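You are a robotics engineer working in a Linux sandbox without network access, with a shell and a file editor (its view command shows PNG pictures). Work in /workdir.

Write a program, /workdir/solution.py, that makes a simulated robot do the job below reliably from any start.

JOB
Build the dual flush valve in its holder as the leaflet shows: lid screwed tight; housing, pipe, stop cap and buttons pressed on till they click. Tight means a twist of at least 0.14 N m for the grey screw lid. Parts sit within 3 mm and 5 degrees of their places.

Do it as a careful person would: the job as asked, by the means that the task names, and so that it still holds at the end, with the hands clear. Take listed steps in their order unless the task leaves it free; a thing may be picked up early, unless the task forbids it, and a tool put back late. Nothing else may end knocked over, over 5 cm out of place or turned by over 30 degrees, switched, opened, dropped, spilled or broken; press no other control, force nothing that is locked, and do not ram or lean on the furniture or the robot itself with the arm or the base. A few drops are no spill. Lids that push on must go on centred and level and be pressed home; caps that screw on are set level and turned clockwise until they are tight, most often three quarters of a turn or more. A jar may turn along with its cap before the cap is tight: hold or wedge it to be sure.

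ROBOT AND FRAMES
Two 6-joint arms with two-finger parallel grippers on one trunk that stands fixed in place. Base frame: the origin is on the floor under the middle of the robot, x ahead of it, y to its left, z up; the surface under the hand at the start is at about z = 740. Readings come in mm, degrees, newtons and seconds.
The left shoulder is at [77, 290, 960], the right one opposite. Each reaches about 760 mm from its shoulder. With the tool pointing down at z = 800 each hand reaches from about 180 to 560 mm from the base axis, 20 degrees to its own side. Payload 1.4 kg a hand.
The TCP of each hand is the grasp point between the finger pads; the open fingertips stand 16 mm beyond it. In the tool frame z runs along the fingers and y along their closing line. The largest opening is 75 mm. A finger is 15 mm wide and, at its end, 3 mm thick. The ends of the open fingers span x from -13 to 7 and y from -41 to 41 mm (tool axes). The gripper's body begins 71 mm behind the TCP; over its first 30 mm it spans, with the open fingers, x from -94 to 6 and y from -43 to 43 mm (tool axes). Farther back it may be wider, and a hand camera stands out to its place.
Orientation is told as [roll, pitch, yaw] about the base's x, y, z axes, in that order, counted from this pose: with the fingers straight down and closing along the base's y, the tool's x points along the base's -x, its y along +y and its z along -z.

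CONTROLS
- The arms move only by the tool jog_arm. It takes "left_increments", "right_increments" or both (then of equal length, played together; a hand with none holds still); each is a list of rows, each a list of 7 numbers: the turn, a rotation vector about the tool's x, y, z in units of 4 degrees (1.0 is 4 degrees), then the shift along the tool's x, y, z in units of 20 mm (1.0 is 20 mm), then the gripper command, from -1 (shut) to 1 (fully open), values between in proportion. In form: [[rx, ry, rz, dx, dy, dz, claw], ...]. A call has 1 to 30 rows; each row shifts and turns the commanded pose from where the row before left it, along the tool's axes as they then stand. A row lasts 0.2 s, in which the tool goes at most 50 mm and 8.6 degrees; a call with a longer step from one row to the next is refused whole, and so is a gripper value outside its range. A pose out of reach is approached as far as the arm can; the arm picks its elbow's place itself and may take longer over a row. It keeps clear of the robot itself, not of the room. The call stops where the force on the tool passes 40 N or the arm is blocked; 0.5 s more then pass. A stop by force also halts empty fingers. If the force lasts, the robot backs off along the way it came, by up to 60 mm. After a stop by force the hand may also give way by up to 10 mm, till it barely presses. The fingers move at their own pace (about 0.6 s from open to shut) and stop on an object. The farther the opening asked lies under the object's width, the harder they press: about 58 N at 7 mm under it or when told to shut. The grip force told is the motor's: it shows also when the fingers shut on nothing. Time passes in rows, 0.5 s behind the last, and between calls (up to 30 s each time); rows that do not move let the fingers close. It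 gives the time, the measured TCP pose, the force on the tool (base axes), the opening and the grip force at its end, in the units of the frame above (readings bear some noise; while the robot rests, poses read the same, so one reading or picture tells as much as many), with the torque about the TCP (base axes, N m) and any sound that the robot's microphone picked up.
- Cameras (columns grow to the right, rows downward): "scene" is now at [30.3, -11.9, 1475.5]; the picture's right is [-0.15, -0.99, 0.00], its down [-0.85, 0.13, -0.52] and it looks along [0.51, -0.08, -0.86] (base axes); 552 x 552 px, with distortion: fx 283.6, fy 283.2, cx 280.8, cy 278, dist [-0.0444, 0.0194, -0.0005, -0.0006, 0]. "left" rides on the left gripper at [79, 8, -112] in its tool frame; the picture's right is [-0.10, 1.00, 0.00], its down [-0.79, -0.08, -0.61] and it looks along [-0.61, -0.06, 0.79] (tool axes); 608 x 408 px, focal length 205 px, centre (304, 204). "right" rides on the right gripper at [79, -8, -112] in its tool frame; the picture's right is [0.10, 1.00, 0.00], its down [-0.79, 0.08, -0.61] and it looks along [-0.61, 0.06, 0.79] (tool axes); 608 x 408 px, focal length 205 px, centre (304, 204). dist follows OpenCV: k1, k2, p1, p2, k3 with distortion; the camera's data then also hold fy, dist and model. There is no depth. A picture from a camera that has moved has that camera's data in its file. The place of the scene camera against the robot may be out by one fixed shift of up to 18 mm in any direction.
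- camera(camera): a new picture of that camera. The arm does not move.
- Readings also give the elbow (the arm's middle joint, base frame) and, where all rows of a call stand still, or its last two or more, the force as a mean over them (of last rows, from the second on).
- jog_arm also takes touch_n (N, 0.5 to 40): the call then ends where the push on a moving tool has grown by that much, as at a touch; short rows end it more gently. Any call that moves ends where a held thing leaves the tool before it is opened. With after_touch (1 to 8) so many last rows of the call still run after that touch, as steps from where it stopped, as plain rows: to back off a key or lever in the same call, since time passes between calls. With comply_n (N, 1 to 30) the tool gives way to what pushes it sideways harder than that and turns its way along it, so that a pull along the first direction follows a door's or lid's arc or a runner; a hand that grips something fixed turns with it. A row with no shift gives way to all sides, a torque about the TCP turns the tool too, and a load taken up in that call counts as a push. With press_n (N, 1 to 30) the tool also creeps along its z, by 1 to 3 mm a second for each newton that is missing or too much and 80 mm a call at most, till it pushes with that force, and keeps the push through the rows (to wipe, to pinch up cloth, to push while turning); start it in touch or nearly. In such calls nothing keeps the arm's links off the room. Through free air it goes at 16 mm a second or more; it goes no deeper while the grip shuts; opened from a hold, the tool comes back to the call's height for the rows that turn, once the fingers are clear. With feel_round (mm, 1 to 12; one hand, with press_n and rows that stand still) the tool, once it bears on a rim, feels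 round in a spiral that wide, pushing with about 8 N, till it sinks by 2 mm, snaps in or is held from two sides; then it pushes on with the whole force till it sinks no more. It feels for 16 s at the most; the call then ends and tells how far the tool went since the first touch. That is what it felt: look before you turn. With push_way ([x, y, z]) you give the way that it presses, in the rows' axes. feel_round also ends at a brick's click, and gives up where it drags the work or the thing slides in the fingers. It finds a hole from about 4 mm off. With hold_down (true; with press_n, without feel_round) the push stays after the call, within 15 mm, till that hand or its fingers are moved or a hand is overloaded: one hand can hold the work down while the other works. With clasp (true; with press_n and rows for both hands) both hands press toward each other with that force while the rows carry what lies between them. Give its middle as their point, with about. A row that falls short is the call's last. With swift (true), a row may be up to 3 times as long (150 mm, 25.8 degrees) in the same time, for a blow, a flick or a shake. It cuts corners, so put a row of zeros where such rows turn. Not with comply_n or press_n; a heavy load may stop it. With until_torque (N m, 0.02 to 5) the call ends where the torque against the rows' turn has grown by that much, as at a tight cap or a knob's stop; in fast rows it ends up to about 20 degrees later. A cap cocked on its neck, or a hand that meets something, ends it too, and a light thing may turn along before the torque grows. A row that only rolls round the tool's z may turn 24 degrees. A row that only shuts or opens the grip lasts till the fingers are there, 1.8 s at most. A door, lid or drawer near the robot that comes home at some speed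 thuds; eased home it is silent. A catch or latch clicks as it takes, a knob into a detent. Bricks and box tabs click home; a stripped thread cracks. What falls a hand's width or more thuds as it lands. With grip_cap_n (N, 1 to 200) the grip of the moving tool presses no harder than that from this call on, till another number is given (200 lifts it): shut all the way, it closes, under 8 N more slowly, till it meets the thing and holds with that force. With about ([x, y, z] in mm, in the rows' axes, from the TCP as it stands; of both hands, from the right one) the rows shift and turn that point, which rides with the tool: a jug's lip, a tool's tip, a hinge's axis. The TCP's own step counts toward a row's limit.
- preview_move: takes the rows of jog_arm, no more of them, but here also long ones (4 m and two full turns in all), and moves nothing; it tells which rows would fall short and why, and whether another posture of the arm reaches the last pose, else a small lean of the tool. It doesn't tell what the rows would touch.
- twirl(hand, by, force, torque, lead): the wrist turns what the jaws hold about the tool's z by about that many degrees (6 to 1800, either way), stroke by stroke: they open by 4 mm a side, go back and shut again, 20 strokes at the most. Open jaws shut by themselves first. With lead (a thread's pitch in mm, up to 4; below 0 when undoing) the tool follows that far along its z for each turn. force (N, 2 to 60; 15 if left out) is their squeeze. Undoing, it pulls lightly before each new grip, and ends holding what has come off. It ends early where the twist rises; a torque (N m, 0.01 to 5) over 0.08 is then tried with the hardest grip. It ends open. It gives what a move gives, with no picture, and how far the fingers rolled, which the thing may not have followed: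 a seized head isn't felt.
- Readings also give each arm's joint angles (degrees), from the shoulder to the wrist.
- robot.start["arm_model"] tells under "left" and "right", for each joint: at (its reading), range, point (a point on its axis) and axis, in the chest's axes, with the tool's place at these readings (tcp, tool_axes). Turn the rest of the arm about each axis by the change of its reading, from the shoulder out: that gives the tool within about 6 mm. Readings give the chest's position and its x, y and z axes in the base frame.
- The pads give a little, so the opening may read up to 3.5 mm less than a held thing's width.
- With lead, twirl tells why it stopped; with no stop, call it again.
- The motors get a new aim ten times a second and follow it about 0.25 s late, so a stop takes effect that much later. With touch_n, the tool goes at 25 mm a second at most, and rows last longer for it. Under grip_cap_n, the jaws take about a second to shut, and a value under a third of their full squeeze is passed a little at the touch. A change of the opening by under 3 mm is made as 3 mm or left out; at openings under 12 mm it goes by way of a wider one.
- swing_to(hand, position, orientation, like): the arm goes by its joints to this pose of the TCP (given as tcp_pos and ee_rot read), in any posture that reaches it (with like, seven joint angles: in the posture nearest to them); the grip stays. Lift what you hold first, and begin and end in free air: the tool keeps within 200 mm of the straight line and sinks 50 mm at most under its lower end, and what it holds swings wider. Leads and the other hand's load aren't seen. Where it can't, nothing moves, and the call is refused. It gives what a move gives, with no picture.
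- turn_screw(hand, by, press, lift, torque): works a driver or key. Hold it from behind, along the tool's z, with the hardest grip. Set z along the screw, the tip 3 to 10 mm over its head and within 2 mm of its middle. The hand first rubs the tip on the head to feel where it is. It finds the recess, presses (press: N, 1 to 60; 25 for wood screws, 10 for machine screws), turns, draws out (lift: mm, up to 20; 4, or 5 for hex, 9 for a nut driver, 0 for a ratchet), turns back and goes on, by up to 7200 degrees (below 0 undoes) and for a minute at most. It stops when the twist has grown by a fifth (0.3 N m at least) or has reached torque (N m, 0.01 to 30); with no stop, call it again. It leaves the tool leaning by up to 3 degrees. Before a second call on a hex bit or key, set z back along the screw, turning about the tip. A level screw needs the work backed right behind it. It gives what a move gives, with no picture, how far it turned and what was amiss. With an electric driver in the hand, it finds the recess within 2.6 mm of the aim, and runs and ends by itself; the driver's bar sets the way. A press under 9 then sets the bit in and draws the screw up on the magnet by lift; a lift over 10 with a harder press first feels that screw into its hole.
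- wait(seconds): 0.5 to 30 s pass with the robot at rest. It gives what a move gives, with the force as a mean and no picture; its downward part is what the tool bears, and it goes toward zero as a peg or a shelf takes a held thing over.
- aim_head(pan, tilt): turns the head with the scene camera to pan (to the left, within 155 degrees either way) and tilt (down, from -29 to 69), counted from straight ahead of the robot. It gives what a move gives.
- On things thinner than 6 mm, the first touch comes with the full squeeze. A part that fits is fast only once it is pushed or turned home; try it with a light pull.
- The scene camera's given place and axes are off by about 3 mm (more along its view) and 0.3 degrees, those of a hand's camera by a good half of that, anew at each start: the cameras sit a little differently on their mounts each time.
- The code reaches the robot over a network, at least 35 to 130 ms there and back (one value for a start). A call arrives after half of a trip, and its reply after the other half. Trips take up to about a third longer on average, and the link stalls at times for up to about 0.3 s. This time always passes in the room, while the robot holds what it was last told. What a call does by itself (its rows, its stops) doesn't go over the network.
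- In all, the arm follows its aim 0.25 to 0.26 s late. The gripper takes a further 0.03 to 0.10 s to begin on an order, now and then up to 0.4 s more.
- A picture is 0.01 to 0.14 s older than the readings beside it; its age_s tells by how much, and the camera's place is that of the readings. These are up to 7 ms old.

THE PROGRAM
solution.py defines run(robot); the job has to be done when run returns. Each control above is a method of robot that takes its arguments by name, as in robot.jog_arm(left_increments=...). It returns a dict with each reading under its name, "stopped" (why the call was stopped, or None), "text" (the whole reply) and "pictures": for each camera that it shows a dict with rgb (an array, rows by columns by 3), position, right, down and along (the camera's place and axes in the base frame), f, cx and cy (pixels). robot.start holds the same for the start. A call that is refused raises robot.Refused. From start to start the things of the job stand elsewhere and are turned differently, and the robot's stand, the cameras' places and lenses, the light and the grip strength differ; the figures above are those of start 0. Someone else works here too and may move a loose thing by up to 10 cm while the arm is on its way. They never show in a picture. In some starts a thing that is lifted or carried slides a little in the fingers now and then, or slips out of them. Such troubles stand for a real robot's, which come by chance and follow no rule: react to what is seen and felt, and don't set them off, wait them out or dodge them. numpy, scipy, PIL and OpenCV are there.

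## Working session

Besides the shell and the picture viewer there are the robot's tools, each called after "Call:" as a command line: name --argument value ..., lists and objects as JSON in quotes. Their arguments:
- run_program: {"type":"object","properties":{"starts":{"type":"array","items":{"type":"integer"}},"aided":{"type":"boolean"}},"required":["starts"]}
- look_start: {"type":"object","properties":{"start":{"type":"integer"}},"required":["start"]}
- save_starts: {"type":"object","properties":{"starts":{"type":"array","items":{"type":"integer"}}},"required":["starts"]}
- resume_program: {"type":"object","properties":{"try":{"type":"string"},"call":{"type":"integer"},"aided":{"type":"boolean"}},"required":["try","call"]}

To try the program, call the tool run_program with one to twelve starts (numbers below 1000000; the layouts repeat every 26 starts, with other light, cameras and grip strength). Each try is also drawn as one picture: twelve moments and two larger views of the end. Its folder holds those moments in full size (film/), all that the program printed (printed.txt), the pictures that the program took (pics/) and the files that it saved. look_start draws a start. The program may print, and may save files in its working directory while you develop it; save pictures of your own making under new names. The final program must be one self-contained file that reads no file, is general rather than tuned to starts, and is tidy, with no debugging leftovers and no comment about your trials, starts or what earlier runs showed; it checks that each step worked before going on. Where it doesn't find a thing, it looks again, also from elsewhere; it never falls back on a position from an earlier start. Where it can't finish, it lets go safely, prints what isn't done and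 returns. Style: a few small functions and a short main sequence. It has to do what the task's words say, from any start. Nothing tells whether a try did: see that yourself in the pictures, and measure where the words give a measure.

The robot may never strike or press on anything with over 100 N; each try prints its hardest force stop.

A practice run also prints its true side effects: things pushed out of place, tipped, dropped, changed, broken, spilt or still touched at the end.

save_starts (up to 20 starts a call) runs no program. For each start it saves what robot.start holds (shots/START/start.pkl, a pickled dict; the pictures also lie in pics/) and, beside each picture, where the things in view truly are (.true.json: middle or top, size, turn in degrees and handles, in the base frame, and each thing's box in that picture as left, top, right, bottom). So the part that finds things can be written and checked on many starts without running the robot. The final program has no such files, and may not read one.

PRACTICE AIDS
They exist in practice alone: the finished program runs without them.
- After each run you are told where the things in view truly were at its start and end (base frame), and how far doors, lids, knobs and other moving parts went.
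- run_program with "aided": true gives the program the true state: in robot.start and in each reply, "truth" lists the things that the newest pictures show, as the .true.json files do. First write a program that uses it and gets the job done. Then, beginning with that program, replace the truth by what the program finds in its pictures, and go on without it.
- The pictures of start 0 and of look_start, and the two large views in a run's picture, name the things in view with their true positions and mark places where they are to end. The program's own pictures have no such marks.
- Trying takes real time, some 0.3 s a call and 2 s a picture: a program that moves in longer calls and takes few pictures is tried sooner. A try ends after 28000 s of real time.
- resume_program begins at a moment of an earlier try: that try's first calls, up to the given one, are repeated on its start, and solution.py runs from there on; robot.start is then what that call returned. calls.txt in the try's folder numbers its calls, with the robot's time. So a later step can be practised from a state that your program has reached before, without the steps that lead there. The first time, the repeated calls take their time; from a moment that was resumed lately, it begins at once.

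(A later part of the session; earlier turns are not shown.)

```bash
cd /workdir && cat src/f_vision.py src/g_world.py
```

```text
# ---------------------------------------------------------------- pictures

# Colours as log(red / green), log(green / blue) and a small share of the log brightness against the table's.
COLOURS = {'wood': (0.21, 0.39, -0.02), 'black': (0.06, 0.04, -0.17), 'grey': (0.02, 0.02, -0.07),
           'white': (0.01, 0.03, 0.02), 'red': (0.85, 0.12, 0), 'blue': (-0.32, -0.34, -0.04),
           'green': (-0.35, 0.45, -0.04), 'yellow': (0.13, 0.82, 0.02)}
SHADES = {'black': {'grey': 0.3}, 'grey': {'white': 0.7, 'black': 0.6}, 'white': {'grey': 0.7},
          'chrome': {'white': 1, 'grey': 1, 'black': 0.9}}
NORMAL_SAMPLES = np.random.default_rng(1).normal(size=(1500, 6)) * np.linspace(0, 1.5, 1500)[:, None] ** 0.5


def sample(image, uv):
    """Values of the image at pixel positions; zero outside it."""
    flat = uv.reshape(-1, 2).astype(np.float32)
    padded = np.resize(flat, (len(flat) // 256 + 1, 256, 2))
    values = cv2.remap(image, padded, None, cv2.INTER_LINEAR).reshape(-1, *image.shape[2:])
    return values[:len(flat)].reshape(uv.shape[:-1] + image.shape[2:])


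def thinned(items, count):
    return items[::len(items) // count + 1]


@lru_cache(maxsize=None)
def gripper_depth(arm, gap, focal, width, height):
    """For each pixel of a hand camera, how far it sees before it meets its own gripper."""
    u, v = np.meshgrid(np.arange(1, width, 2) - width / 2, np.arange(1, height, 2) - height / 2)
    rays, depth = stack(u / focal, v / focal, 1), np.full(u.shape, 1e4, np.float32)
    near = (np.abs(rays[..., 0]) < 1) & (rays[..., 1] > -0.3)
    steps = np.arange(60.0, 160, 2)
    inside = gripper_distance(apply(arm.mount.local, rays[near][:, None] * steps[:, None]), gap) < 1.5
    depth[near] = np.where(inside.any(1), steps[inside.argmax(1)], 1e4)
    return cv2.resize(depth, (width, height), interpolation=cv2.INTER_NEAREST)


@dataclass
class Edges:
    """Edge points of a model as a camera should see them."""
    points: np.ndarray   # in the part's frame
    pixels: np.ndarray
    normals: np.ndarray  # in the picture
    outer: np.ndarray    # which lie on the silhouette
    J: np.ndarray        # pixels along the normal for a twist of the part
    share: float         # how much of the silhouette is in view


@dataclass
class Fit:
    T: np.ndarray        # the part's pose in the camera's frame
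    info: np.ndarray
    pull: np.ndarray
    score: float
    share: float


class Picture:
    """A hand camera's picture, to which models are fitted. Poses are in the camera's frame."""

    def __init__(self, shot, arm):
        self.focal, self.centre = shot['f'], np.array([shot['cx'], shot['cy']]) - 0.5
        self.rgb = cv2.GaussianBlur(shot['rgb'].astype(np.float32), (0, 0), 0.6)
        self.depth = gripper_depth(arm, round(arm.gap), self.focal, *self.rgb.shape[1::-1]).copy()
        self.depth[:3] = self.depth[-3:] = self.depth[:, :3] = self.depth[:, -3:] = 0
        self.faint = (3 + 0.05 * self.rgb.mean(2, keepdims=True))
        self.dx, self.dy = (cv2.Scharr(self.rgb, -1, *order) / 32 / self.faint for order in ((1, 0), (0, 1)))
        self.classes, self.maps = self.classify(), {}

    def classify(self):
        """Each pixel's chance of being of each colour. The grey gripper serves as the white reference."""
        logs = np.log(self.rgb + 4)
        hue = -np.diff(logs, axis=2)
        hue -= np.median(hue[-78:-8, 250:360], axis=(0, 1))
        wood = length(hue - COLOURS['wood'][:2]) < 0.12
        light = np.median(logs[wood, 0]) if wood.sum() > 500 else np.log(170)
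        values = np.dstack([hue, 0.15 * (logs.max(2) - light)])
        chances = {name: np.exp(-length(values - np.float32(c)) / 0.035) + 1e-30 for name, c in COLOURS.items()}
        total = sum(chances.values())
        return {name: (chance / total).astype(np.float32) for name, chance in chances.items()}

    def tint(self, colour, blur=0.7):
        if (colour, blur) not in self.maps:
            shades = {**SHADES.get(colour, {}), colour: 1}
            chance = sum(share * self.classes[name] for name, share in shades.items() if name in self.classes)
            self.maps[colour, blur] = cv2.GaussianBlur(chance, (0, 0), blur)
        return self.maps[colour, blur]

    def directions(self, blur):
        """The edges' directions, as doubled angles so that dark-light and light-dark agree."""
        if blur not in self.maps:
            xx, yy, xy = (self.dx ** 2).sum(2), (self.dy ** 2).sum(2), (self.dx * self.dy).sum(2)
            field = np.dstack([xx - yy, 2 * xy]) / (xx + yy + 1.5)[..., None]
            self.maps[blur] = cv2.GaussianBlur(field, (0, 0), blur)
        return self.maps[blur]

    def project(self, points):
        return points[..., :2] / np.maximum(points[..., 2:], 1) * self.focal + self.centre

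    def in_view(self, points, others=()):
        seen = (points[..., 2] > 30) & (points[..., 2] < sample(self.depth, self.project(points).round()))
        for shape, T in others:
            if seen.any() and length(np.cross(unit(points[seen]), apply(T, shape.middle))).min() < shape.reach:
                seen[seen] = ~shape.hides(apply(inv(T), points[seen]), inv(T)[:3, 3], -0.5)
        return seen

    def edges(self, shape, T, others):
        p, normal, outer = shape.outline(inv(T)[:3, 3])
        points, N = apply(T, p), normal @ T[:3, :3].T
        pixels, seen = self.project(points), self.in_view(points, others)
        share = seen[outer].mean() if outer.any() else 0.0
        inner, rim = np.flatnonzero(seen & ~outer), np.flatnonzero(seen & outer)
        if len(inner) and len(rim):
            apart, nearest = cKDTree(pixels[rim]).query(pixels[inner])
            seen[inner[(apart < 3) & (np.abs((N[rim[nearest]] * N[inner]).sum(1)) > 0.7)]] = False
        p, N, normal = p[seen], N[seen], normal[seen]
        rate = normal * self.focal / (points[seen, 2] * length(N[:, :2]))[:, None]
        return Edges(p, pixels[seen], unit(N[:, :2]), outer[seen], np.c_[RAD * np.cross(p, rate), rate], share)

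    def peaks(self, edges, span):
        """Offsets along each normal at which the picture has an edge, and how clear each is."""
        offsets = np.arange(-span, span + 0.1, 0.5)
        uv = edges.pixels[:, None] + offsets[:, None] * edges.normals[:, None]
        dx, dy, nx, ny = sample(self.dx, uv), sample(self.dy, uv), *edges.normals.T[..., None, None]
        across, along = cv2.GaussianBlur(length(dx * nx + dy * ny), (3, 1), 0), length(dx * ny - dy * nx)
        left, middle, right = across[:, :-2], across[:, 1:-1], across[:, 2:]
        peak = (middle > left) & (middle >= right) & (middle > 2 * along[:, 1:-1])
        offsets = offsets[1:-1] + peak * 0.25 * (left - right) / np.minimum(left + right - 2 * middle, -1e-6)
        return offsets, peak * middle ** 2 / (middle ** 2 + 1)

    def coloured(self, part, T):
        """Points of the part that should show its colour. Chrome mirrors the table except on top."""
        cloud = part.shape.cloud
        if part.colour == 'chrome':
            cloud = cloud[cloud[:, 2] > cloud[:, 2].max() - 1.5]
        return cloud[:120]

    def search(self, part, T, cov, edges, others):
        """The best of many poses drawn about T, in ever closer rounds."""
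        keep = thinned(np.flatnonzero(edges.outer), 110), thinned(np.flatnonzero(~edges.outer), 50)
        keep = np.concatenate(keep)
        points, normals = edges.points[keep], edges.normals[keep]
        doubled = np.c_[normals[:, 0] ** 2 - normals[:, 1] ** 2, 2 * normals.prod(1)] / len(keep)
        inside = self.coloured(part, T)
        inside = inside[self.in_view(apply(T, inside), others)][:40]
        draws = NORMAL_SAMPLES @ np.linalg.cholesky(cov).T * [1, 1, part.symmetry > 0, 1, 1, 1]
        spread, best, size = np.sqrt(((edges.J @ cov) * edges.J).sum(1).mean()), np.zeros(6), 1.0
        while spread * size > 1.2:
            blur = float(np.clip(np.round(spread * size / 3), 1, 6))
            steps = best + size * draws
            poses = nudged(T, steps)
            score = (sample(self.directions(blur), self.project(apply(poses, points))) * doubled).sum((1, 2))
            score *= 1 + 0.5 * blur
            if len(inside):
                score += sample(self.tint(part.colour, blur), self.project(apply(poses, inside))).mean(1)
            best = steps[np.argmax(score - 0.004 * ((steps @ inv(cov)) * steps).sum(1))]
            size /= 2.5
        return best

    def fit(self, part, guess, cov, others):
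        """Fits the model to the picture's edges, from a guess with this covariance. None if too little shows."""
        cov = cov + np.diag([0, 0, 400 * (part.symmetry == 0), 0, 0, 0])
        T, prior = guess, inv(cov)
        for span, sigma in ((0, 0), (4, 1.6), (3, 0.9), (2.5, 0.6)):
            edges = self.edges(part.shape, T, others)
            if edges.share < 0.2 or edges.outer.sum() < 6:
                return None
            if not span:
                T = nudged(T, self.search(part, T, cov, edges, others))
                continue
            offsets, clear = self.peaks(edges, span)
            J, step = np.c_[edges.J, edges.outer], np.zeros(7)
            trust = np.where(edges.outer, 1, 0.5) * min(0.3, 50 / len(J)) / sigma ** 2
            off = np.r_[twist(inv(guess) @ T), 0]
            stiff = block_diag(prior, 1 / 0.2 ** 2)
            for _ in range(5):
                near = clear * np.exp(-0.5 * ((offsets - (J @ step)[:, None]) / sigma) ** 2)
                found = near.sum(1) / (near.sum(1) + 0.25)
                miss = (near * offsets).sum(1) / (near.sum(1) + 1e-9)
                info, pull = (J.T * found * trust) @ J, J.T @ (found * trust * miss)
                step = np.linalg.solve(info + stiff, pull - stiff @ off)
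            T = nudged(T, step[:6])
        spill = info[:6, 6] / (info[6, 6] + stiff[6, 6])
        info, pull = info[:6, :6] - np.outer(spill, info[6, :6]), pull[:6] - spill * pull[6]
        inside = apply(T, self.coloured(part, T))
        inside = inside[self.in_view(inside, others)]
        colour = sample(self.tint(part.colour), self.project(inside)).mean() if len(inside) else 0.5
        support = np.average(found, weights=np.where(edges.outer, 1, 0.4)) / 0.75
        return Fit(T, info, pull + info @ off[:6], support * min(1, colour / 0.7), edges.share)
# ---------------------------------------------------------------- finding and following the parts

SEEN = 0.55  # least score of a fit that counts as having seen the part
GRID = stack(*np.meshgrid(np.arange(100.0, 900, 5), np.arange(-750.0, 750, 5), indexing='ij'), TABLE)


def resting(part, tilt, roll=0.0, height=0.0):
    """The part's pose on the table at this tilt, with its middle over the origin."""
    T = pitched(tilt) @ at(yaw=roll)
    middle = apply(T, part.shape.middle) if tilt % 180 else np.zeros(3)
    lowest = apply(T, part.shape.rows[:, :3])[:, 2].min() - 0.4 if tilt else 0
    return at(-middle[0], -middle[1], TABLE + height - lowest) @ T


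def likely_poses(part):
    """The ways in which the part may stand or lie at the start."""
    if part is HOUSING:
        rests = [resting(part, 90, roll) for roll in (0, 30, 60)]
        return [at(yaw=yaw) @ T for T in rests for yaw in range(0, 360, 15)] + [resting(part, 0)]
    height = {WASHER: 16, PIPE: 8}.get(part, 0)
    poses = [resting(part, 0, yaw, height) for yaw in range(0, max(part.symmetry, 1), 15)]
    return poses + [at(yaw=yaw) @ resting(part, 97) for yaw in range(0, 360, 15) if part is TUBE]


class World:
    """The two arms and all that is believed about the things on the table."""

    def __init__(self, robot):
        self.robot, self.kalman = robot, Filter()
        self.arms = [Arm(robot, self.kalman, name) for name in ('left', 'right')]
        self.bodies = {part: Body(self.kalman, part) for part in [HOLDER] + STEPS}
        self.bare = np.zeros(GRID.shape[:2], np.float32)
        self.peg_board = np.zeros((0, 3))

    def known(self):
        return sorted((body for body in self.bodies.values() if body.known), key=lambda body: -body.shape.reach)

    def others(self, but, camera):
        return [(other.shape, inv(camera) @ other.T) for other in self.known() if other not in but]

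    def shoot(self, arm):
        arm.refresh()
        return Picture(self.robot.camera(camera=arm.name)['pictures'][arm.name], arm)

    def track(self, arm, picture, body):
        """Fits the body where it is believed to be, and takes the fit in if it is good. Returns the score."""
        camera = arm.frame() @ arm.mount.own()
        frame = camera.inverse() @ body.frame()
        if length(apply(frame.T, body.shape.middle)) > 300 + 8 * body.shape.reach:
            return None
        rough = np.diag(np.square([8 / body.shape.reach] * 3 + [0.15] * 3))
        fit = picture.fit(body.part, frame.T, self.kalman.spread(frame) + rough, self.others([body], camera.T))
        if fit and fit.score > SEEN:
            self.kalman.update(frame, fit.info, fit.pull, rough)
        return fit and fit.score

    def candidates(self, picture, camera, body, poses):
        """The few poses on the table that best suit the colours: the part's own inside, the table's all round."""
        part, found, view = body.part, [], inv(camera)
        where = GRID[length(GRID - camera[:3, 3]) < 380 + 6 * body.shape.reach]
        tint = picture.tint(part.colour) * (picture.depth > 1e3)
        wood = np.maximum(picture.tint('wood'), 0.5 * (picture.depth < 1e3)).astype(np.float32)
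        for T in poses:
            inside = apply(T, picture.coloured(part, T)[:48])
            spots = where - [0, 0, TABLE]
            for count in (3, 10):
                chance = sample(tint, picture.project(apply(view, spots[:, None] + inside[:count]))).mean(1)
                spots = spots[chance > 0.45]
            if not len(spots):
                continue
            ways = at(yaw=np.arange(0, 360, 22.5))[:, :3, 0]
            around = inside[(inside @ ways.T).argmax(0)] + 9 * ways
            score = (sample(tint, picture.project(apply(view, spots[:, None] + inside))).mean(1)
                     + 0.7 * sample(wood, picture.project(apply(view, spots[:, None] + around))).mean(1))
            found += [(score[i], at(*spots[i]) @ T) for i in np.argsort(-score)[:12]]
        best = []
        for score, T in sorted(found, key=lambda item: -item[0]):
            marks = apply(T, part.shape.cloud[:12])
            if score > 0.95 and all(length(marks - other).mean() > 4 + 0.15 * part.shape.reach for other, _ in best):
                best.append((marks, T))
            if len(best) == 6:
                break
        return [T for _, T in best]

    def rivals(self, body, T):
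        """The bodies that this one would overlap at T."""
        cloud = apply(T, body.shape.cloud[:150])
        return [other for other in self.known() if other is not body
                and length(other.centre - cloud.mean(0)) < other.shape.reach + body.shape.reach
                and (other.shape.distance(apply(inv(other.T), cloud)) < 3).mean() > 0.1]

    def find(self, arm, picture, body, guesses, least):
        """Fits the part from each guess, and takes the best fit if it scores more than `least`."""
        camera = arm.frame() @ arm.mount.own()
        doubt = np.sqrt(np.diag(self.kalman.spread(camera)))
        best = (least, None, None)
        for T in guesses:
            rivals = self.rivals(body, T)
            sight = apply(T, body.shape.middle) - camera.T[:3, 3]
            ray = np.r_[0, 0, 0, sight @ T[:3, :3] / sight[2] * min(doubt[3:].max(), 3 + 5 * doubt[:3].max())]
            cov = body.noise(T, [0.7 * doubt[:3].max()] * 2 + [7, 4, 4, 1]) + np.outer(ray, ray)
            cov[2, 2] += 100 * (body.part is HOUSING)
            fit = picture.fit(body.part, inv(camera.T) @ T, cov, self.others([body] + rivals, camera.T))
            score = fit.score * min(1, 0.3 + fit.share) if fit else 0
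            if score > max([best[0]] + [other.score + 0.05 + other.mounted for other in rivals]):
                best = (score, fit, T)
        if best[1] is None:
            return False
        body.score, fit, T = best
        for other in self.rivals(body, T):
            other.forget()
        body.put(T, [0.3, 0.3, 10, 50, 50, 0.4])
        self.kalman.cov[body.slots, body.slots][2, 2] += 200 * (body.part is HOUSING)
        self.kalman.update(camera.inverse() @ body.frame(), fit.info, fit.pull, 0.05 * np.eye(6))
        return True

    def search(self, arm, picture, body, least):
        guesses = self.candidates(picture, arm.tool @ arm.mount.local, body, likely_poses(body.part))
        return self.find(arm, picture, body, guesses, least) and self.try_reversed(arm, picture, body)

    def try_reversed(self, arm, picture, body):
        """Some parts look much the same when turned end for end: keeps the better of the two fits."""
        if body.part.symmetry:
            self.find(arm, picture, body, [turned(body.T, 180, body.centre)], body.score)
        return True

    def map_table(self, arm, picture):
        points = apply(inv(arm.tool @ arm.mount.local), GRID)
        near = picture.in_view(points) & (length(points) < 550)
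        self.bare = np.maximum(self.bare, near * sample(picture.tint('wood', 2), picture.project(points)))

    def look(self, arm, seek=()):
        """Takes a picture, follows what is known and searches for the parts in `seek`. Returns the scores."""
        picture = self.picture = self.shoot(arm)
        scores = {body.part: self.track(arm, picture, body) for body in self.known()}
        for body in (self.bodies[part] for part in seek):
            self.search(arm, picture, body, max(SEEN + 0.1, body.score + 0.03))
        self.map_table(arm, picture)
        return scores
```

```bash
cd /workdir && cat src/h_paths.py src/i_plans.py
```

```text
# ---------------------------------------------------------------- room to move

def bench(world):
    """The holder's pose, turned so that its y points away from the robot."""
    T = world.bodies[HOLDER].T
    return T @ at(yaw=180 * (T[0, 1] < 0))


def leaflet_cloud(world):
    """A slope behind the holder that covers the leaning leaflet, except where the table is seen to be bare."""
    x, z = np.meshgrid(np.arange(-290.0, 320, 12), np.arange(0.0, 280, 12))
    cloud = apply(bench(world), stack(x, 175 + 0.55 * z, z).reshape(-1, 3))
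    covered = cv2.dilate(cv2.erode(np.float32(world.bare < 0.5), np.ones((13, 13))), np.ones((17, 17)))
    return cloud[sample(1 - covered, (cloud - GRID[0, 0])[:, 1::-1] / 5) < 0.5]


class Room:
    """Everything that a moving arm has to keep clear of."""

    def __init__(self, world, *but):
        clouds = [apply(body.T, body.shape.cloud) for body in world.known() if body not in but and not body.arm]
        if world.bodies[HOLDER].known:
            clouds.append(leaflet_cloud(world))
        self.points = np.vstack(clouds + [world.peg_board, np.zeros((1, 3))])
        self.tree = cKDTree(self.points)

    def nearest(self, points):
        return self.tree.query(points, distance_upper_bound=100)[0].clip(0, 100)

    def for_hand(self, arm, tools, gap):
        """How far the hand is from the nearest thing on the table, for each pose."""
        corners = apply(tools, hand_corners(gap))
        low, high = corners.min(1) - 25, corners.max(1) + 25
        points = self.points[((self.points > low.min(0)) & (self.points < high.max(0))).all(1)]
        which, point = np.nonzero(((points > low[:, None]) & (points < high[:, None])).all(2))
        local = np.einsum('ni,nij->nj', points[point] - tools[which, :3, 3], tools[which, :3, :3])
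        clear = np.full(len(tools), 25.0)
        np.minimum.at(clear, which, hand_distance(local, gap, arm.side))
        return clear

    def for_arm(self, arm, q, gap):
        """The same for the forearm and the wrist, and between the hand and the robot's trunk."""
        _, _, elbow, wrist, knuckle, _, tool = (arm.foot.local @ T for T in joint_frames(q))
        line = np.linspace(elbow[:, :3, 3], wrist[:, :3, 3], 5, axis=1)
        spots = np.concatenate([line, apply(knuckle, np.array([(0.0, 0, 0), (65, 0, 0)]))], 1)
        corners = apply(tool, hand_corners(gap))
        trunk = np.maximum(corners[..., 0] - 125, np.maximum(np.abs(corners[..., 1]) - 380, 880 - corners[..., 2]))
        return np.minimum(self.nearest(spots).min(1) - 45, trunk.min(1))

    def clearance(self, arm, q):
        """Least room about the arm and its load, for each set of joint angles."""
        tools, gap = arm.tool_at(q), max(arm.gap, arm.opening)
        clear = [self.for_hand(arm, tools, gap), self.for_arm(arm, q, gap), hand_height(tools, gap)]
        if arm.load:
            points = apply(tools @ arm.load.local, arm.load.shape.cloud[:100])
            clear += [self.nearest(points).min(1) - 3, points[..., 2].min(1) - TABLE]
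        return np.min(clear, axis=0)


def hand_height(tools, gap):
    return apply(tools, hand_corners(gap))[..., 2].min(-1) - TABLE


def raised(q):
    """The same posture lifted by ever more, from the shoulder alone or drawn in as well."""
    lifts = [(0, 0, 0)] + [(-lift, 0, 0) for lift in (7, 15, 25, 38)] + [(-1.6 * lift, lift, 0) for lift in (9, 18, 30)]
    return [(q + np.r_[0, lift, 0, 0]).clip(LOWEST, HIGHEST) for lift in lifts]


def route(world, arm, goal):
    """Joint angles on a way to the goal that keeps clear of everything, lifting no more than is needed."""
    room, start = Room(world), arm.q
    ends = arm.tool_at(np.array([start, goal]))[:, :3, 3]
    allowed = room.clearance(arm, np.array([start, goal])) - 2

    def shortfall(a, b):
        q = joint_line(a, b, 20)
        away = length(arm.tool_at(q)[:, None, :3, 3] - ends)
        return max(0, (np.minimum(24, (allowed + 0.25 * away).min(1)) - room.clearance(arm, q)).max())

    ups = [(shortfall(start, q), i, q) for i, q in enumerate(raised(start))]
    downs = [(shortfall(goal, q), i, q) for i, q in enumerate(raised(goal))]
    best = (np.inf, None)
    for up, down in sorted(((u, d) for u in ups for d in downs),
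                           key=lambda ud: abs(ud[0][2] - start).sum() + abs(ud[1][2] - goal).sum()):
        if max(up[0], down[0]) < best[0]:
            best = min(best, (max(up[0], down[0], shortfall(up[2], down[2])), [start, up[2], down[2], goal]),
                       key=lambda item: item[0])
    if best[0] > 12:
        raise Trouble('there is no clear way for the arm')
    legs = [joint_line(a, b, 32) for a, b in zip(best[1], best[1][1:]) if np.any(a != b)]
    return np.vstack([np.vstack([leg, leg[-1]]) for leg in legs] or [goal])


def park(world, arm):
    """Folds the arm away to its own side."""
    folded = np.array([50 * arm.side, -5, 98, 72, 0, 0])
    if np.abs(arm.q - folded).max() > 6:
        arm.follow(route(world, arm, folded), rest=0)


def travel(world, arm, q):
    for other in world.arms:
        if other is not arm:
            park(world, other)
    arm.follow(route(world, arm, q), rest=2)


def view(world, target, distance, arms=None, turn=0):
    """Brings a hand camera to where it sees the target, as steeply as may be. Returns that arm, or None."""
    grids = np.meshgrid(np.arange(-90, 91, 15), np.arange(-10, 51, 5), (1, 1.2, 1.4), (-0.25, 0.05))
    offset, tilt, far, aside = (grid.ravel() for grid in grids)
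    cost = np.abs(tilt + 8) + 70 * far + 0.3 * np.abs(offset - turn) + 50 * aside
    back = distance * far[:, None] * unit(stack(aside, 0, 1))
    room, choices = Room(world), []
    for arm in arms or world.arms:
        tools = at(*target, heading(target - arm.foot.local[:3, 3]) + offset) @ pitched(180 - tilt)
        q = arm.joints_for(tools @ pose(shift=-arm.mount.local[:3, 3] - back))
        choices += [(cost[i] + 0.1 * abs(q[i, 0]), arm, q[i]) for i in np.flatnonzero(leeway(q) > 4)]
    for _, arm, q in sorted(choices, key=lambda choice: choice[0]):
        if room.clearance(arm, q[None])[0] > 24:
            travel(world, arm, q)
            return arm
    return None


def survey(world):
    """Looks the table over for the holder and for all parts that are not yet surely found."""
    holder = world.bodies[HOLDER]
    for arm in world.arms:
        world.look(arm, [HOLDER])
    for y in (0, -200, 200, -100, 100):
        if holder.score < 0.8:
            arm = view(world, np.array([440.0, y, TABLE]), 300)
            if arm:
                world.look(arm, [HOLDER])
    if not holder.known:
        raise Trouble('the holder was not found')
    spots = apply(bench(world), np.array([(x, y, 0.0) for x in (250, 80, -80, -250) for y in (-130, 70)]))
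    for spot in spots:
        arm = view(world, spot, 290)
        if arm:
            world.look(arm, [part for part, body in world.bodies.items() if body.score < 0.9])
    washer, pipe = world.bodies[WASHER], world.bodies[PIPE]
    if washer.known and pipe.known:
        world.peg_board = apply(at(*washer.centre[:2], TABLE, heading(pipe.centre - washer.centre)), PEG_BOARD.cloud)
# ---------------------------------------------------------------- choosing grasps

YAWS = np.arange(0, 360, 15)
TILTS = np.arange(-50, 56, 7.5)
PAD = np.array([-2.0, 0.0, 10.0])  # the middle of the finger pads
FINGERTIP = np.array([(4.5, 0, 16), (-6, 0, 16), (-20, 0, 0)])
DETOUR = 6.0  # the cost of setting a part down to take it anew


@dataclass
class Grasp:
    arm: Arm
    T: np.ndarray  # the tool's pose in the part's frame
    width: float


def crowding(clearance):
    return np.where(clearance > -1.5, 16 * np.exp(-clearance.clip(-2) / 2.2), np.inf)


def grasps(part):
    """For each grip, its tool poses in the part's frame by yaw and tilt, and what each costs."""
    lean = pitched(180 - TILTS) @ pose(shift=-PAD)
    lean = at(z=-apply(lean, FINGERTIP)[..., 2].min(1)) @ lean
    poses = np.array([at(grip.x, 0, grip.z, YAWS)[:, None] @ lean for grip in part.grips])
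    costs = np.array([np.where(np.isin(YAWS, grip.yaws or YAWS), grip.cost, np.inf) for grip in part.grips])
    costs = costs[..., None] + ((TILTS - 10) / 35) ** 2
    for grip, tools, cost in zip(part.grips, poses, costs):
        for rise in (0, 15, 30):
            points = apply(inv(at(z=rise) @ tools), part.shape.cloud[:400])
            cost += crowding(hand_distance(points, grip.width + 14, 0).min(-1)) / 3
    return poses, costs


def strain(arm, tools, gap, rise, room=None):
    """How awkward it is to come down by `rise` to each tool pose; infinite where it can't be done."""
    flat = tools.reshape(-1, 4, 4)
    cost = np.full(len(flat), np.inf)
    ok = np.flatnonzero(leeway(arm.joints_for(flat)) > 2)
    free = np.minimum(leeway(arm.joints_for(flat[ok])), leeway(arm.joints_for(at(z=rise) @ flat[ok])) + 1.5)
    fine = (free > 2) & (hand_height(flat[ok], gap) > 0.5)
    ok = ok[fine]
    cost[ok] = 8 / free[fine]
    if room and len(ok):
        stages = [at(z=z) @ flat[ok] for z in np.linspace(0, rise, int(rise / 20) + 2)]
        cost[ok] += crowding(np.min([room.for_hand(arm, stage, gap) for stage in stages]
                                    + [room.for_arm(arm, arm.joints_for(stages[0]), gap)], axis=0))
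    return cost.reshape(tools.shape[:-2])


def home(world, part):
    return world.bodies[part.base].T @ part.place


def home_yaws(part):
    return YAWS[YAWS % (15 if part is LID else part.symmetry or 15) == 0]


def mounting(world, arm, part, tools, width):
    """The cost of mounting the part with each tool pose, and the height over its place at which to let go."""
    room, heights = Room(world, world.bodies[part]), np.unique(np.linspace(0, part.spare, 3))
    costs = np.array([strain(arm, at(z=z) @ tools, width + 8, part.entry + 22 - z, room) + z / 15 for z in heights])
    eyes = apply(at(z=part.snug + 5) @ tools, arm.mount.local[:3, 3]).reshape(-1, 3)
    target = apply(home(world, part), UP * (part.snug + 2))
    hidden = [body.shape.hides(apply(inv(body.T), eyes), apply(inv(body.T), target))
              for body in world.known() if body.mounted or body.part is HOLDER]
    return costs.min(0) + 3 * np.any(hidden, axis=0).reshape(tools.shape[:-2]), heights[costs.argmin(0)]


def free_spots(world, body):
    """Places on the bare table, well apart, with room all round."""
    room = cv2.distanceTransform(np.uint8(world.bare > 0.5), cv2.DIST_L2, 5) * 5
    spots = GRID[::3, ::3][room[::3, ::3] > 35]
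    clear = Room(world, body).nearest(spots + 15 * UP)
    spots, clear = spots[clear > 55], clear[clear > 55]
    reach = np.min([length((spots - arm.foot.local[:3, 3])[:, :2]) for arm in world.arms], axis=0)
    merit = clear.clip(0, 90) - 0.3 * np.abs(reach - 420) - 0.1 * length(spots - world.bodies[HOLDER].T[:3, 3])
    chosen = []
    for spot in spots[np.argsort(-merit)]:
        if len(chosen) < 8 and all(length(spot - other) > 80 for other in chosen):
            chosen.append(spot)
    return chosen


def plan(world, body):
    """The grasp for the part's next move, and the pose to set it down at if it can't go home at once."""
    part = body.part
    poses, costs = grasps(part)

    def table(rate):
        """Costs by arm, grip, yaw and tilt."""
        return np.array([[rate(arm, tools, grip.width) for grip, tools in zip(part.grips, poses)]
                         for arm in world.arms]) + costs

    room = Room(world)
    take = table(lambda arm, tools, width: strain(arm, body.T @ tools, min(width + 16, WIDEST), 36, room))
    give = table(lambda arm, tools, width: mounting(world, arm, part, home(world, part) @ tools, width)[0])
    give = np.min([np.roll(give, -yaw // 15, axis=2) for yaw in home_yaws(part)], axis=0)
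    total, rest = take + give, None
    if total.min() > 2 * DETOUR:
        rests = [at(*spot[:2], 0, yaw) @ resting(part, 0) for spot in free_spots(world, body) for yaw in YAWS]
        total, rest = by_detour(world, body, table, take, give, rests)
    if np.isinf(total.min()):
        raise Trouble(f'no arm can bring the {part.name} to its place')
    arm, grip, yaw, tilt = np.unravel_index(total.argmin(), total.shape)
    return Grasp(world.arms[arm], poses[grip, yaw, tilt], part.grips[grip].width), rest


def by_detour(world, body, table, take, give, rests):
    """The cost of each first grasp if the part may be set down on its way, and the best first resting pose."""
    room, stops = Room(world, body), []
    for first in rests[::len(YAWS)]:
        stop = table(lambda arm, tools, width: strain(arm, first @ tools, min(width + 16, WIDEST), 36, room))
        stops += [np.roll(stop, -turn, axis=2).ravel() for turn in range(len(YAWS))]
    if not stops:
        return take + give, None
    stops, onward = np.array(stops), give.ravel()
    for _ in range(3):
        through = stops + (stops + onward).min(1, keepdims=True) + DETOUR
        onward = np.minimum(give.ravel(), through.min(0))
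    best = np.argmin(take.ravel() + onward)
    rest = None if onward[best] == give.flat[best] else rests[through[:, best].argmin()]
    return take + onward.reshape(take.shape), rest
```

```bash
cd /workdir && cat src/j_handling.py dev/trace.py dev/e9.py dev/show.py dev/fake.py; cat /tmp/c.py
```

```text
# ---------------------------------------------------------------- handling the parts

def watch(world, arm, body):
    """Looks, and makes sure that the part is where it is believed to be."""
    if (world.look(arm)[body.part] or 0) < SEEN:
        raise Trouble(f'the {body.part.name} is not where it was')


def pick(world, body, grasp):
    arm = grasp.arm
    arm.opening = min(grasp.width + 16, WIDEST)
    travel(world, arm, arm.joints_for(at(z=36) @ body.T @ grasp.T))
    body.loosen([0.1, 0.1, 2, 1.5, 1.5, 0.1])
    watch(world, arm, body)
    arm.settle(at(z=18) @ body.T @ grasp.T, PAD, (2.5, 3))
    watch(world, arm, body)
    arm.settle(body.T @ grasp.T, PAD)
    watch(world, arm, body)
    close_on(world, body, grasp, body.part.squeeze)
    arm.slide(at(z=36) @ arm.tool, rest=2)
    body.loosen([1, 1.5, 1, 0.7, 0.2, 0.7])
    watch(world, arm, body)


def close_on(world, body, grasp, squeeze):
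    """Shuts the fingers, which centres the part between them and sets it square."""
    arm = grasp.arm
    arm.fingers(0, squeeze)
    if not -5 < arm.gap - grasp.width < 2.5:
        raise Trouble(f'the fingers missed the {body.part.name}')
    body.hand_to(arm)
    arm.load = body
    body.loosen([2, 1, 3, 0.7, 3, 0.7])
    pads = at(*apply(grasp.T, PAD), heading(grasp.T[:3, 1]) - 90)
    world.kalman.expect(body.own() @ Frame(pads, 0), inv(grasp.T) @ pads, [0.6, 99, 99, 99, 0.4, 99])


def let_go(arm):
    arm.load.hand_to(None)
    arm.load = None
    arm.fingers(arm.gap + 10)


def set_down(world, body, grasp, rest):
    arm = grasp.arm
    travel(world, arm, arm.joints_for(at(z=36) @ rest @ grasp.T))
    body.loosen([1, 3, 1, 2, 0.2, 2])
    watch(world, arm, body)
    tip = body.local[:3, 3]
    arm.settle(at(z=6) @ rest @ inv(body.local), tip, (3, 2))
    arm.land(at(z=-3) @ rest @ inv(body.local), tip)
    let_go(arm)
    body.put(at(*body.T[:2, 3], TABLE, heading(body.T[:3, 0])), [0.3, 0.3, 3, 2, 2, 0.4])
    arm.slide(at(z=36) @ arm.tool, rest=2)


def offset(world, body):
    """Where the part's foot is from its place."""
    return body.T[:3, 3] - home(world, body.part)[:3, 3]


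def press(arm, T, tip, force):
    """Pushes straight down at T, with the force rising and falling again. Returns whether something clicked."""
    ramp = np.r_[np.linspace(0, 1, int(force / 2.5) + 2), 1, 1][:, None] * arm.thrust(-force * UP, tip)
    text = arm.follow([arm.joints_for(T)] * len(ramp), push=ramp)
    note('pressed', force, arm.load and offset(WORLD, arm.load), said(text))
    text += arm.follow([arm.q] * len(ramp[::-3]), push=ramp[::-3] * 0.9)
    return 'click' in text


def wiggle(arm, T, tip, force, sway):
    """Pushes down at T while pushing sideways, round and round, and twisting to and fro."""
    count = np.arange(26)
    swell = np.interp(count, [0, 18, 23, 25], [0.2, 1, 1, 0])
    forces = stack(sway * swell * np.cos(count), sway * swell * np.sin(count), -force * np.minimum(count / 3, 1))
    path = turned(T, 3 * swell * np.sin(0.7 * count), apply(T, tip))
    return arm.follow(arm.joints_for(path), push=arm.thrust(forces, tip))


def insert(world, body, grasp):
    arm, part = grasp.arm, body.part
    yaws = home_yaws(part)
    costs, heights = mounting(world, arm, part, home(world, part) @ at(yaw=yaws) @ inv(body.local), grasp.width)
    if np.isinf(costs.min()):
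        raise Trouble(f'the {part.name} is badly held')

    def over(z):
        return at(z=z) @ home(world, part) @ at(yaw=yaws[costs.argmin()]) @ inv(body.local)

    travel(world, arm, arm.joints_for(over(part.entry + 22)))
    body.loosen([1, 3, 1, 2, 0.2, 2])
    watch(world, arm, body)
    tip = body.local[:3, 3]
    if part.entry > part.snug:
        arm.settle(over(part.entry + 6), tip, (2, 3))
        watch(world, arm, body)
        arm.slide(over(part.snug + 16), 5)
    arm.settle(over(part.snug + 6), tip, (2, 2))
    for attempt in range(3):
        watch(world, arm, body)
        arm.settle(over(part.snug + 4), tip, (0.7, 1.5))
        watch(world, arm, body)
        note('hover', offset(world, body))
        arm.land(over(part.snug - 7), tip, 22)
        note('peck', offset(world, body))
        world.look(arm)
        note('seen', offset(world, body))
        if offset(world, body)[2] < part.snug - 2.5 or part.clicks:
            break
        wiggle(arm, over(part.snug - 2), tip, 2, 1.5)
        note('wiggled', offset(world, body))
        if offset(world, body)[2] < part.snug - 2.5:
            break
    z = heights[costs.argmin()]
    arm.slide(over(z - 1), 4)
    note('slid', z, offset(world, body))
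    if offset(world, body)[2] > z + 2:
        wiggle(arm, over(z), tip, 3, 2)
        note('wiggled', offset(world, body))
    if z == 0:
        press(arm, over(0), tip, 28 if part.clicks else 5)
    body.loosen([1, 2, 1, 1, 0.2, 1])
    world.look(arm)
    note('down', offset(world, body))
    let_go(arm)
    body.put(home(world, part) @ at(yaw=yaws[costs.argmin()]), [0.7, 0.7, 2, 0.7, 0.7, 3])
    body.mounted = True
    world.look(arm)
    note('free', offset(world, body))
    arm.slide(at(z=part.entry + 22 - z) @ arm.tool, rest=2)
    world.look(arm)
    note('after', offset(world, body))


def mount(world, part):
    body = world.bodies[part]
    for _ in range(4):
        grasp, rest = plan(world, body)
        note('plan', part.name, grasp.arm.name, 'tilt', round(angle_between(grasp.T[:3, 2], -UP)), apply(grasp.T, PAD), rest is not None and rest[:2, 3])
        pick(world, body, grasp)
        if rest is None:
            return insert(world, body, grasp)
        set_down(world, body, grasp, rest)
import pickle, time, base64, zlib, sys
np.set_printoptions(suppress=True,precision=1,linewidth=200)
NAMES=dict(zip(['valve seat','red seal washer','grey lift tube','blue float','steel ring weight','white valve housing','green float','yellow stop cap','black overflow pipe','grey screw lid','small flush button','large flush button'],STEPS))
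PARTS=[HOLDER]+STEPS
TRACE=[]; LOOKS=[]; STATES={}; WORLD=None; TRUTH={}
class Counted:
    def __init__(s,robot): s.r=robot; s.start=robot.start; s.Refused=robot.Refused; s.n=0; s.pics=0
    def __getattr__(s,name):
        def call(**kw):
            s.n+=1; r=getattr(s.r,name)(**kw); s.last=r
            for t in r.get('truth',[]):
                if t['name'] in NAMES: TRUTH[NAMES[t['name']]]=t
            if name!='camera' and said(r['text']): note('   said',said(r['text']))
            return r
        return call
def said(text): return [l for l in text.split('\n') if l and not l.startswith(('left_','right_','chest','head','time','right joints','left joints'))]
def note(*a): TRACE.append(f'{WORLD.robot.n if WORLD else 0} p{len(LOOKS)} '+' '.join(f'{x:.2f}' if isinstance(x,float) else str(x) for x in a))
_look=World.look
def look(w,arm,seek=()):
    sc=_look(w,arm,seek); who=sys._getframe(1); body=who.f_locals.get('body')
    ok,jpg=cv2.imencode('.jpg',w.robot.last['pictures'][arm.name]['rgb'][...,::-1],[1,97,cv2.IMWRITE_JPEG_SAMPLING_FACTOR,cv2.IMWRITE_JPEG_SAMPLING_FACTOR_444])
    shot={k:v for k,v in w.robot.last['pictures'][arm.name].items() if k!='rgb'}
    LOOKS.append(dict(jpg=jpg,shot=shot,arm=arm.name,state=state(w,False),scores={p.name:s for p,s in sc.items()},body=body and body.part.name,truth={p.name:t for p,t in TRUTH.items()}))
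    if body and body.known:
        t=TRUTH.get(body.part); b=w.bodies[body.part.base] if body.part.base else body
        note('   look',body.part.name,sc.get(body.part),'base',sc.get(body.part.base),'gap',arm.gap,*(('err',body.centre-t['centre'],'true',t['centre'],t['tilt']) if t else ()))
    return sc
World.look=look
ARM=('q','gap','aim','command','seen_at','opening','way','sag','errors')
def state(w,full=True):
    return dict(cov=w.kalman.cov.copy() if full else None,bare=w.bare.astype(np.float16) if full else None,peg=w.peg_board if full else None,n=w.robot.n,
        arms=[({k:np.copy(getattr(a,k)) if isinstance(getattr(a,k),np.ndarray) else getattr(a,k) for k in ARM},a.foot.local,a.mount.local) for a in w.arms],
        bodies=[(b.local,b.arm and b.arm.name,b.mounted,b.score) for b in w.bodies.values()])
def restore(w,s):
    if s['cov'] is not None: w.kalman.cov,w.bare,w.peg_board=s['cov'].copy(),s['bare'].astype(np.float32),s['peg']
    for a,(d,f,m) in zip(w.arms,s['arms']):
        a.__dict__.update(d); a.foot.local=f; a.mount.local=m; a.load=None
    for b,(l,a,m,sc) in zip(w.bodies.values(),s['bodies']):
        b.local,b.mounted,b.score=l,m,sc; b.arm=a and w.arms[a=='right']
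        if a: b.arm.load=b
def keep(w,key): STATES[key]=state(w); note('== state',key)
def begin(robot):
    global WORLD
    r=Counted(robot)
    if 'STATE' in globals():
        s=pickle.loads(zlib.decompress(base64.b64decode(STATE))); r.start={**robot.start,'pictures':s['shots']}
        WORLD=World(r); restore(WORLD,s); r.n=s['n']
    else: WORLD=World(r)
    return WORLD
def finish():
    shots={h:{k:v for k,v in WORLD.robot.start['pictures'][h].items() if k!='rgb'} for h in('left','right')}
    for s in STATES.values(): s['shots']=shots
    open('trace.txt','w').write('\n'.join(TRACE)+'\n'); pickle.dump((LOOKS,STATES),open('trace.pkl','wb'))
def run(robot):
    w=begin(robot); t=time.time()
    try:
        if not w.bodies[HOLDER].known: survey(w)
        note([(b.part.name,round(float(b.score),2)) for b in w.bodies.values()])
        for part in STEPS:
            if not w.bodies[part].mounted:
                keep(w,part.name); mount(w,part)
    except Trouble as e: print(e); note('TROUBLE',e)
    finally: finish(); print(round(time.time()-t),'s')
"""python dev/show.py RUN i j k ... [-z]: overlays of a traced try's looks -> v/a.png (-z: zoom on the handled part, -r: raw beside)"""
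import sys,glob; sys.path.insert(0,'/workdir')
from valve import *
import valve
def load(run):
    r=glob.glob(f'/workdir/runs/{run}*')[0]; L,S=pickle.load(open(r+'/trace.pkl','rb'))
    class R: start=pickle.load(open('/workdir/shots/0/start.pkl','rb')); n=0
    return World(R),L,S
def shot_of(l): return {**l['shot'],'rgb':cv2.imdecode(l['jpg'],1)[...,::-1].copy()}
def draw(w,l,k=1.0,zoom=0,raw=False,label=''):
    restore(w,l['state']); a=w.arms[l['arm']=='right']; shot=shot_of(l); pic=Picture(shot,a); cam=a.tool@a.mount.local
    im=cv2.resize(shot['rgb'][...,::-1],None,fx=k,fy=k,interpolation=cv2.INTER_CUBIC)
    for b in [] if raw else w.known():
        e=pic.edges(b.shape,inv(cam)@b.T,w.others([b],cam))
        for u,o in zip(e.pixels,e.outer):
            if o or k>2: cv2.circle(im,tuple(int(x) for x in ((u+.5)*k-.5)*16),8,(0,255,0) if o else (255,0,255),-1,cv2.LINE_AA,4)
        s=l['scores'].get(b.part.name)
        if len(e.pixels) and not zoom: cv2.putText(im,b.part.name.replace('valve ','')[:5]+(' %.2f'%s if s is not None else ''),tuple(int(x*k) for x in e.pixels.max(0)),0,.4,(255,255,255),1,cv2.LINE_AA)
    if zoom:
        b=[b for b in w.known() if b.part.name==l['body']]
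        c=pic.project(apply(inv(cam),b[0].T[:3,3])) if b else np.array([304,180])
        im=cv2.getRectSubPix(im,(zoom,zoom),tuple(float(x) for x in np.clip(c,60,[548,348])*k))
    im=im[::-1,::-1].copy() if zoom else im
    cv2.putText(im,label,(3,14),0,.5,(0,255,255),1,cv2.LINE_AA); return im
def sheet(ims,n,f='/workdir/v/a.png'):
    ims=list(ims); ims+=[ims[0]*0]*(-len(ims)%n); cv2.imwrite(f,np.vstack([np.hstack(ims[i:i+n]) for i in range(0,len(ims),n)]))
if __name__=='__main__':
    w,L,S=load(sys.argv[1]); ids=[j for a in sys.argv[2:] if a[0]!='-' for j in (range(int(a.split('-')[0]),int(a.split('-')[-1])+1))]
    raws=(True,False) if '-r' in sys.argv else (True,) if '-R' in sys.argv else (False,)
    if '-z' in sys.argv: sheet([draw(w,L[i-1],2.6,400,r,str(i)) for i in ids for r in raws],min(4,len(ids)*len(raws)))
    else: sheet([draw(w,L[i-1],1 if len(ids)>2 else 1.5,0,r,str(i)) for i in ids for r in raws],min(3,len(ids)*len(raws)))
"""kinematic stand-in to catch plain bugs before a real try"""
import sys,pickle,numpy as np
sys.path.insert(0,'/workdir')
import runpy,os
os.chdir('/tmp'); g=runpy.run_path('/workdir/solution.py'); globals().update(g)
class Fake:
    class Refused(Exception): pass
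    def __init__(s,n):
        s.start=pickle.load(open(f'/workdir/shots/{n}/start.pkl','rb')); s.r=dict(s.start)
        s.T={h:forward(Arm(s,Filter(),h).q) for h in('left','right')}
    def jog_arm(s,**kw):
        for h,sd in(('left',1),('right',-1)):
            for r in kw.get(h+'_increments',[]):
                st=np.array(r[:6])*[4,4,4,20,20,20]; assert length(st[:3])<8.6 and length(st[3:])<50,st
                s.T[h]=nudged(s.T[h],st)
            q=inverse(s.T[h]); s.r[h+'_tcp_pos']=s.T[h][:3,3]+[60,300*sd,960]; s.r[h+'_joint angles']=[-sd*q[0],q[1],0,q[2],q[3],90+sd*q[4],sd*q[5]]
        return {**s.r,'stopped':None,'text':''}
    def swing_to(s,**kw): return {**s.r,'stopped':None,'text':''}
    def camera(s,camera):
        p=dict(s.start['pictures'][camera]); s.n=getattr(s,'n',0)+1
        if s.n>2: p['rgb']=p['rgb']*0+100
        return {'pictures':{camera:p}}
run(Fake(int(sys.argv[1])))
import sys; sys.path.insert(0,'/workdir')
from valve import *
from lay import truth
class R: start=pickle.load(open('/workdir/shots/0/start.pkl','rb')); n=0
w=World(R); w.bodies[HOLDER].put(at(449,-50,740,-90),[1]*6)
for n,t in truth(0).items():
    if n in NAMES:
        p=NAMES[n]; T=at(*t['centre'][:2],0,t['yaw'])@resting(p,t['tilt'],0,t['foot_top_z'][0]-740); w.bodies[p].put(T,[1]*6)
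w.bare[30:110,50:250]=1
for p in STEPS:
    t=time.time(); b=w.bodies[p]
    try: g,r=plan(w,b); print(p.name,g.arm.name,round(angle_between(g.T[:3,2],-UP)),apply(g.T,PAD),r is not None and r[:3,3],round(time.time()-t,1))
    except Trouble as e: print(e)
    b.put(home(w,p),[1]*6); b.mounted=True
```

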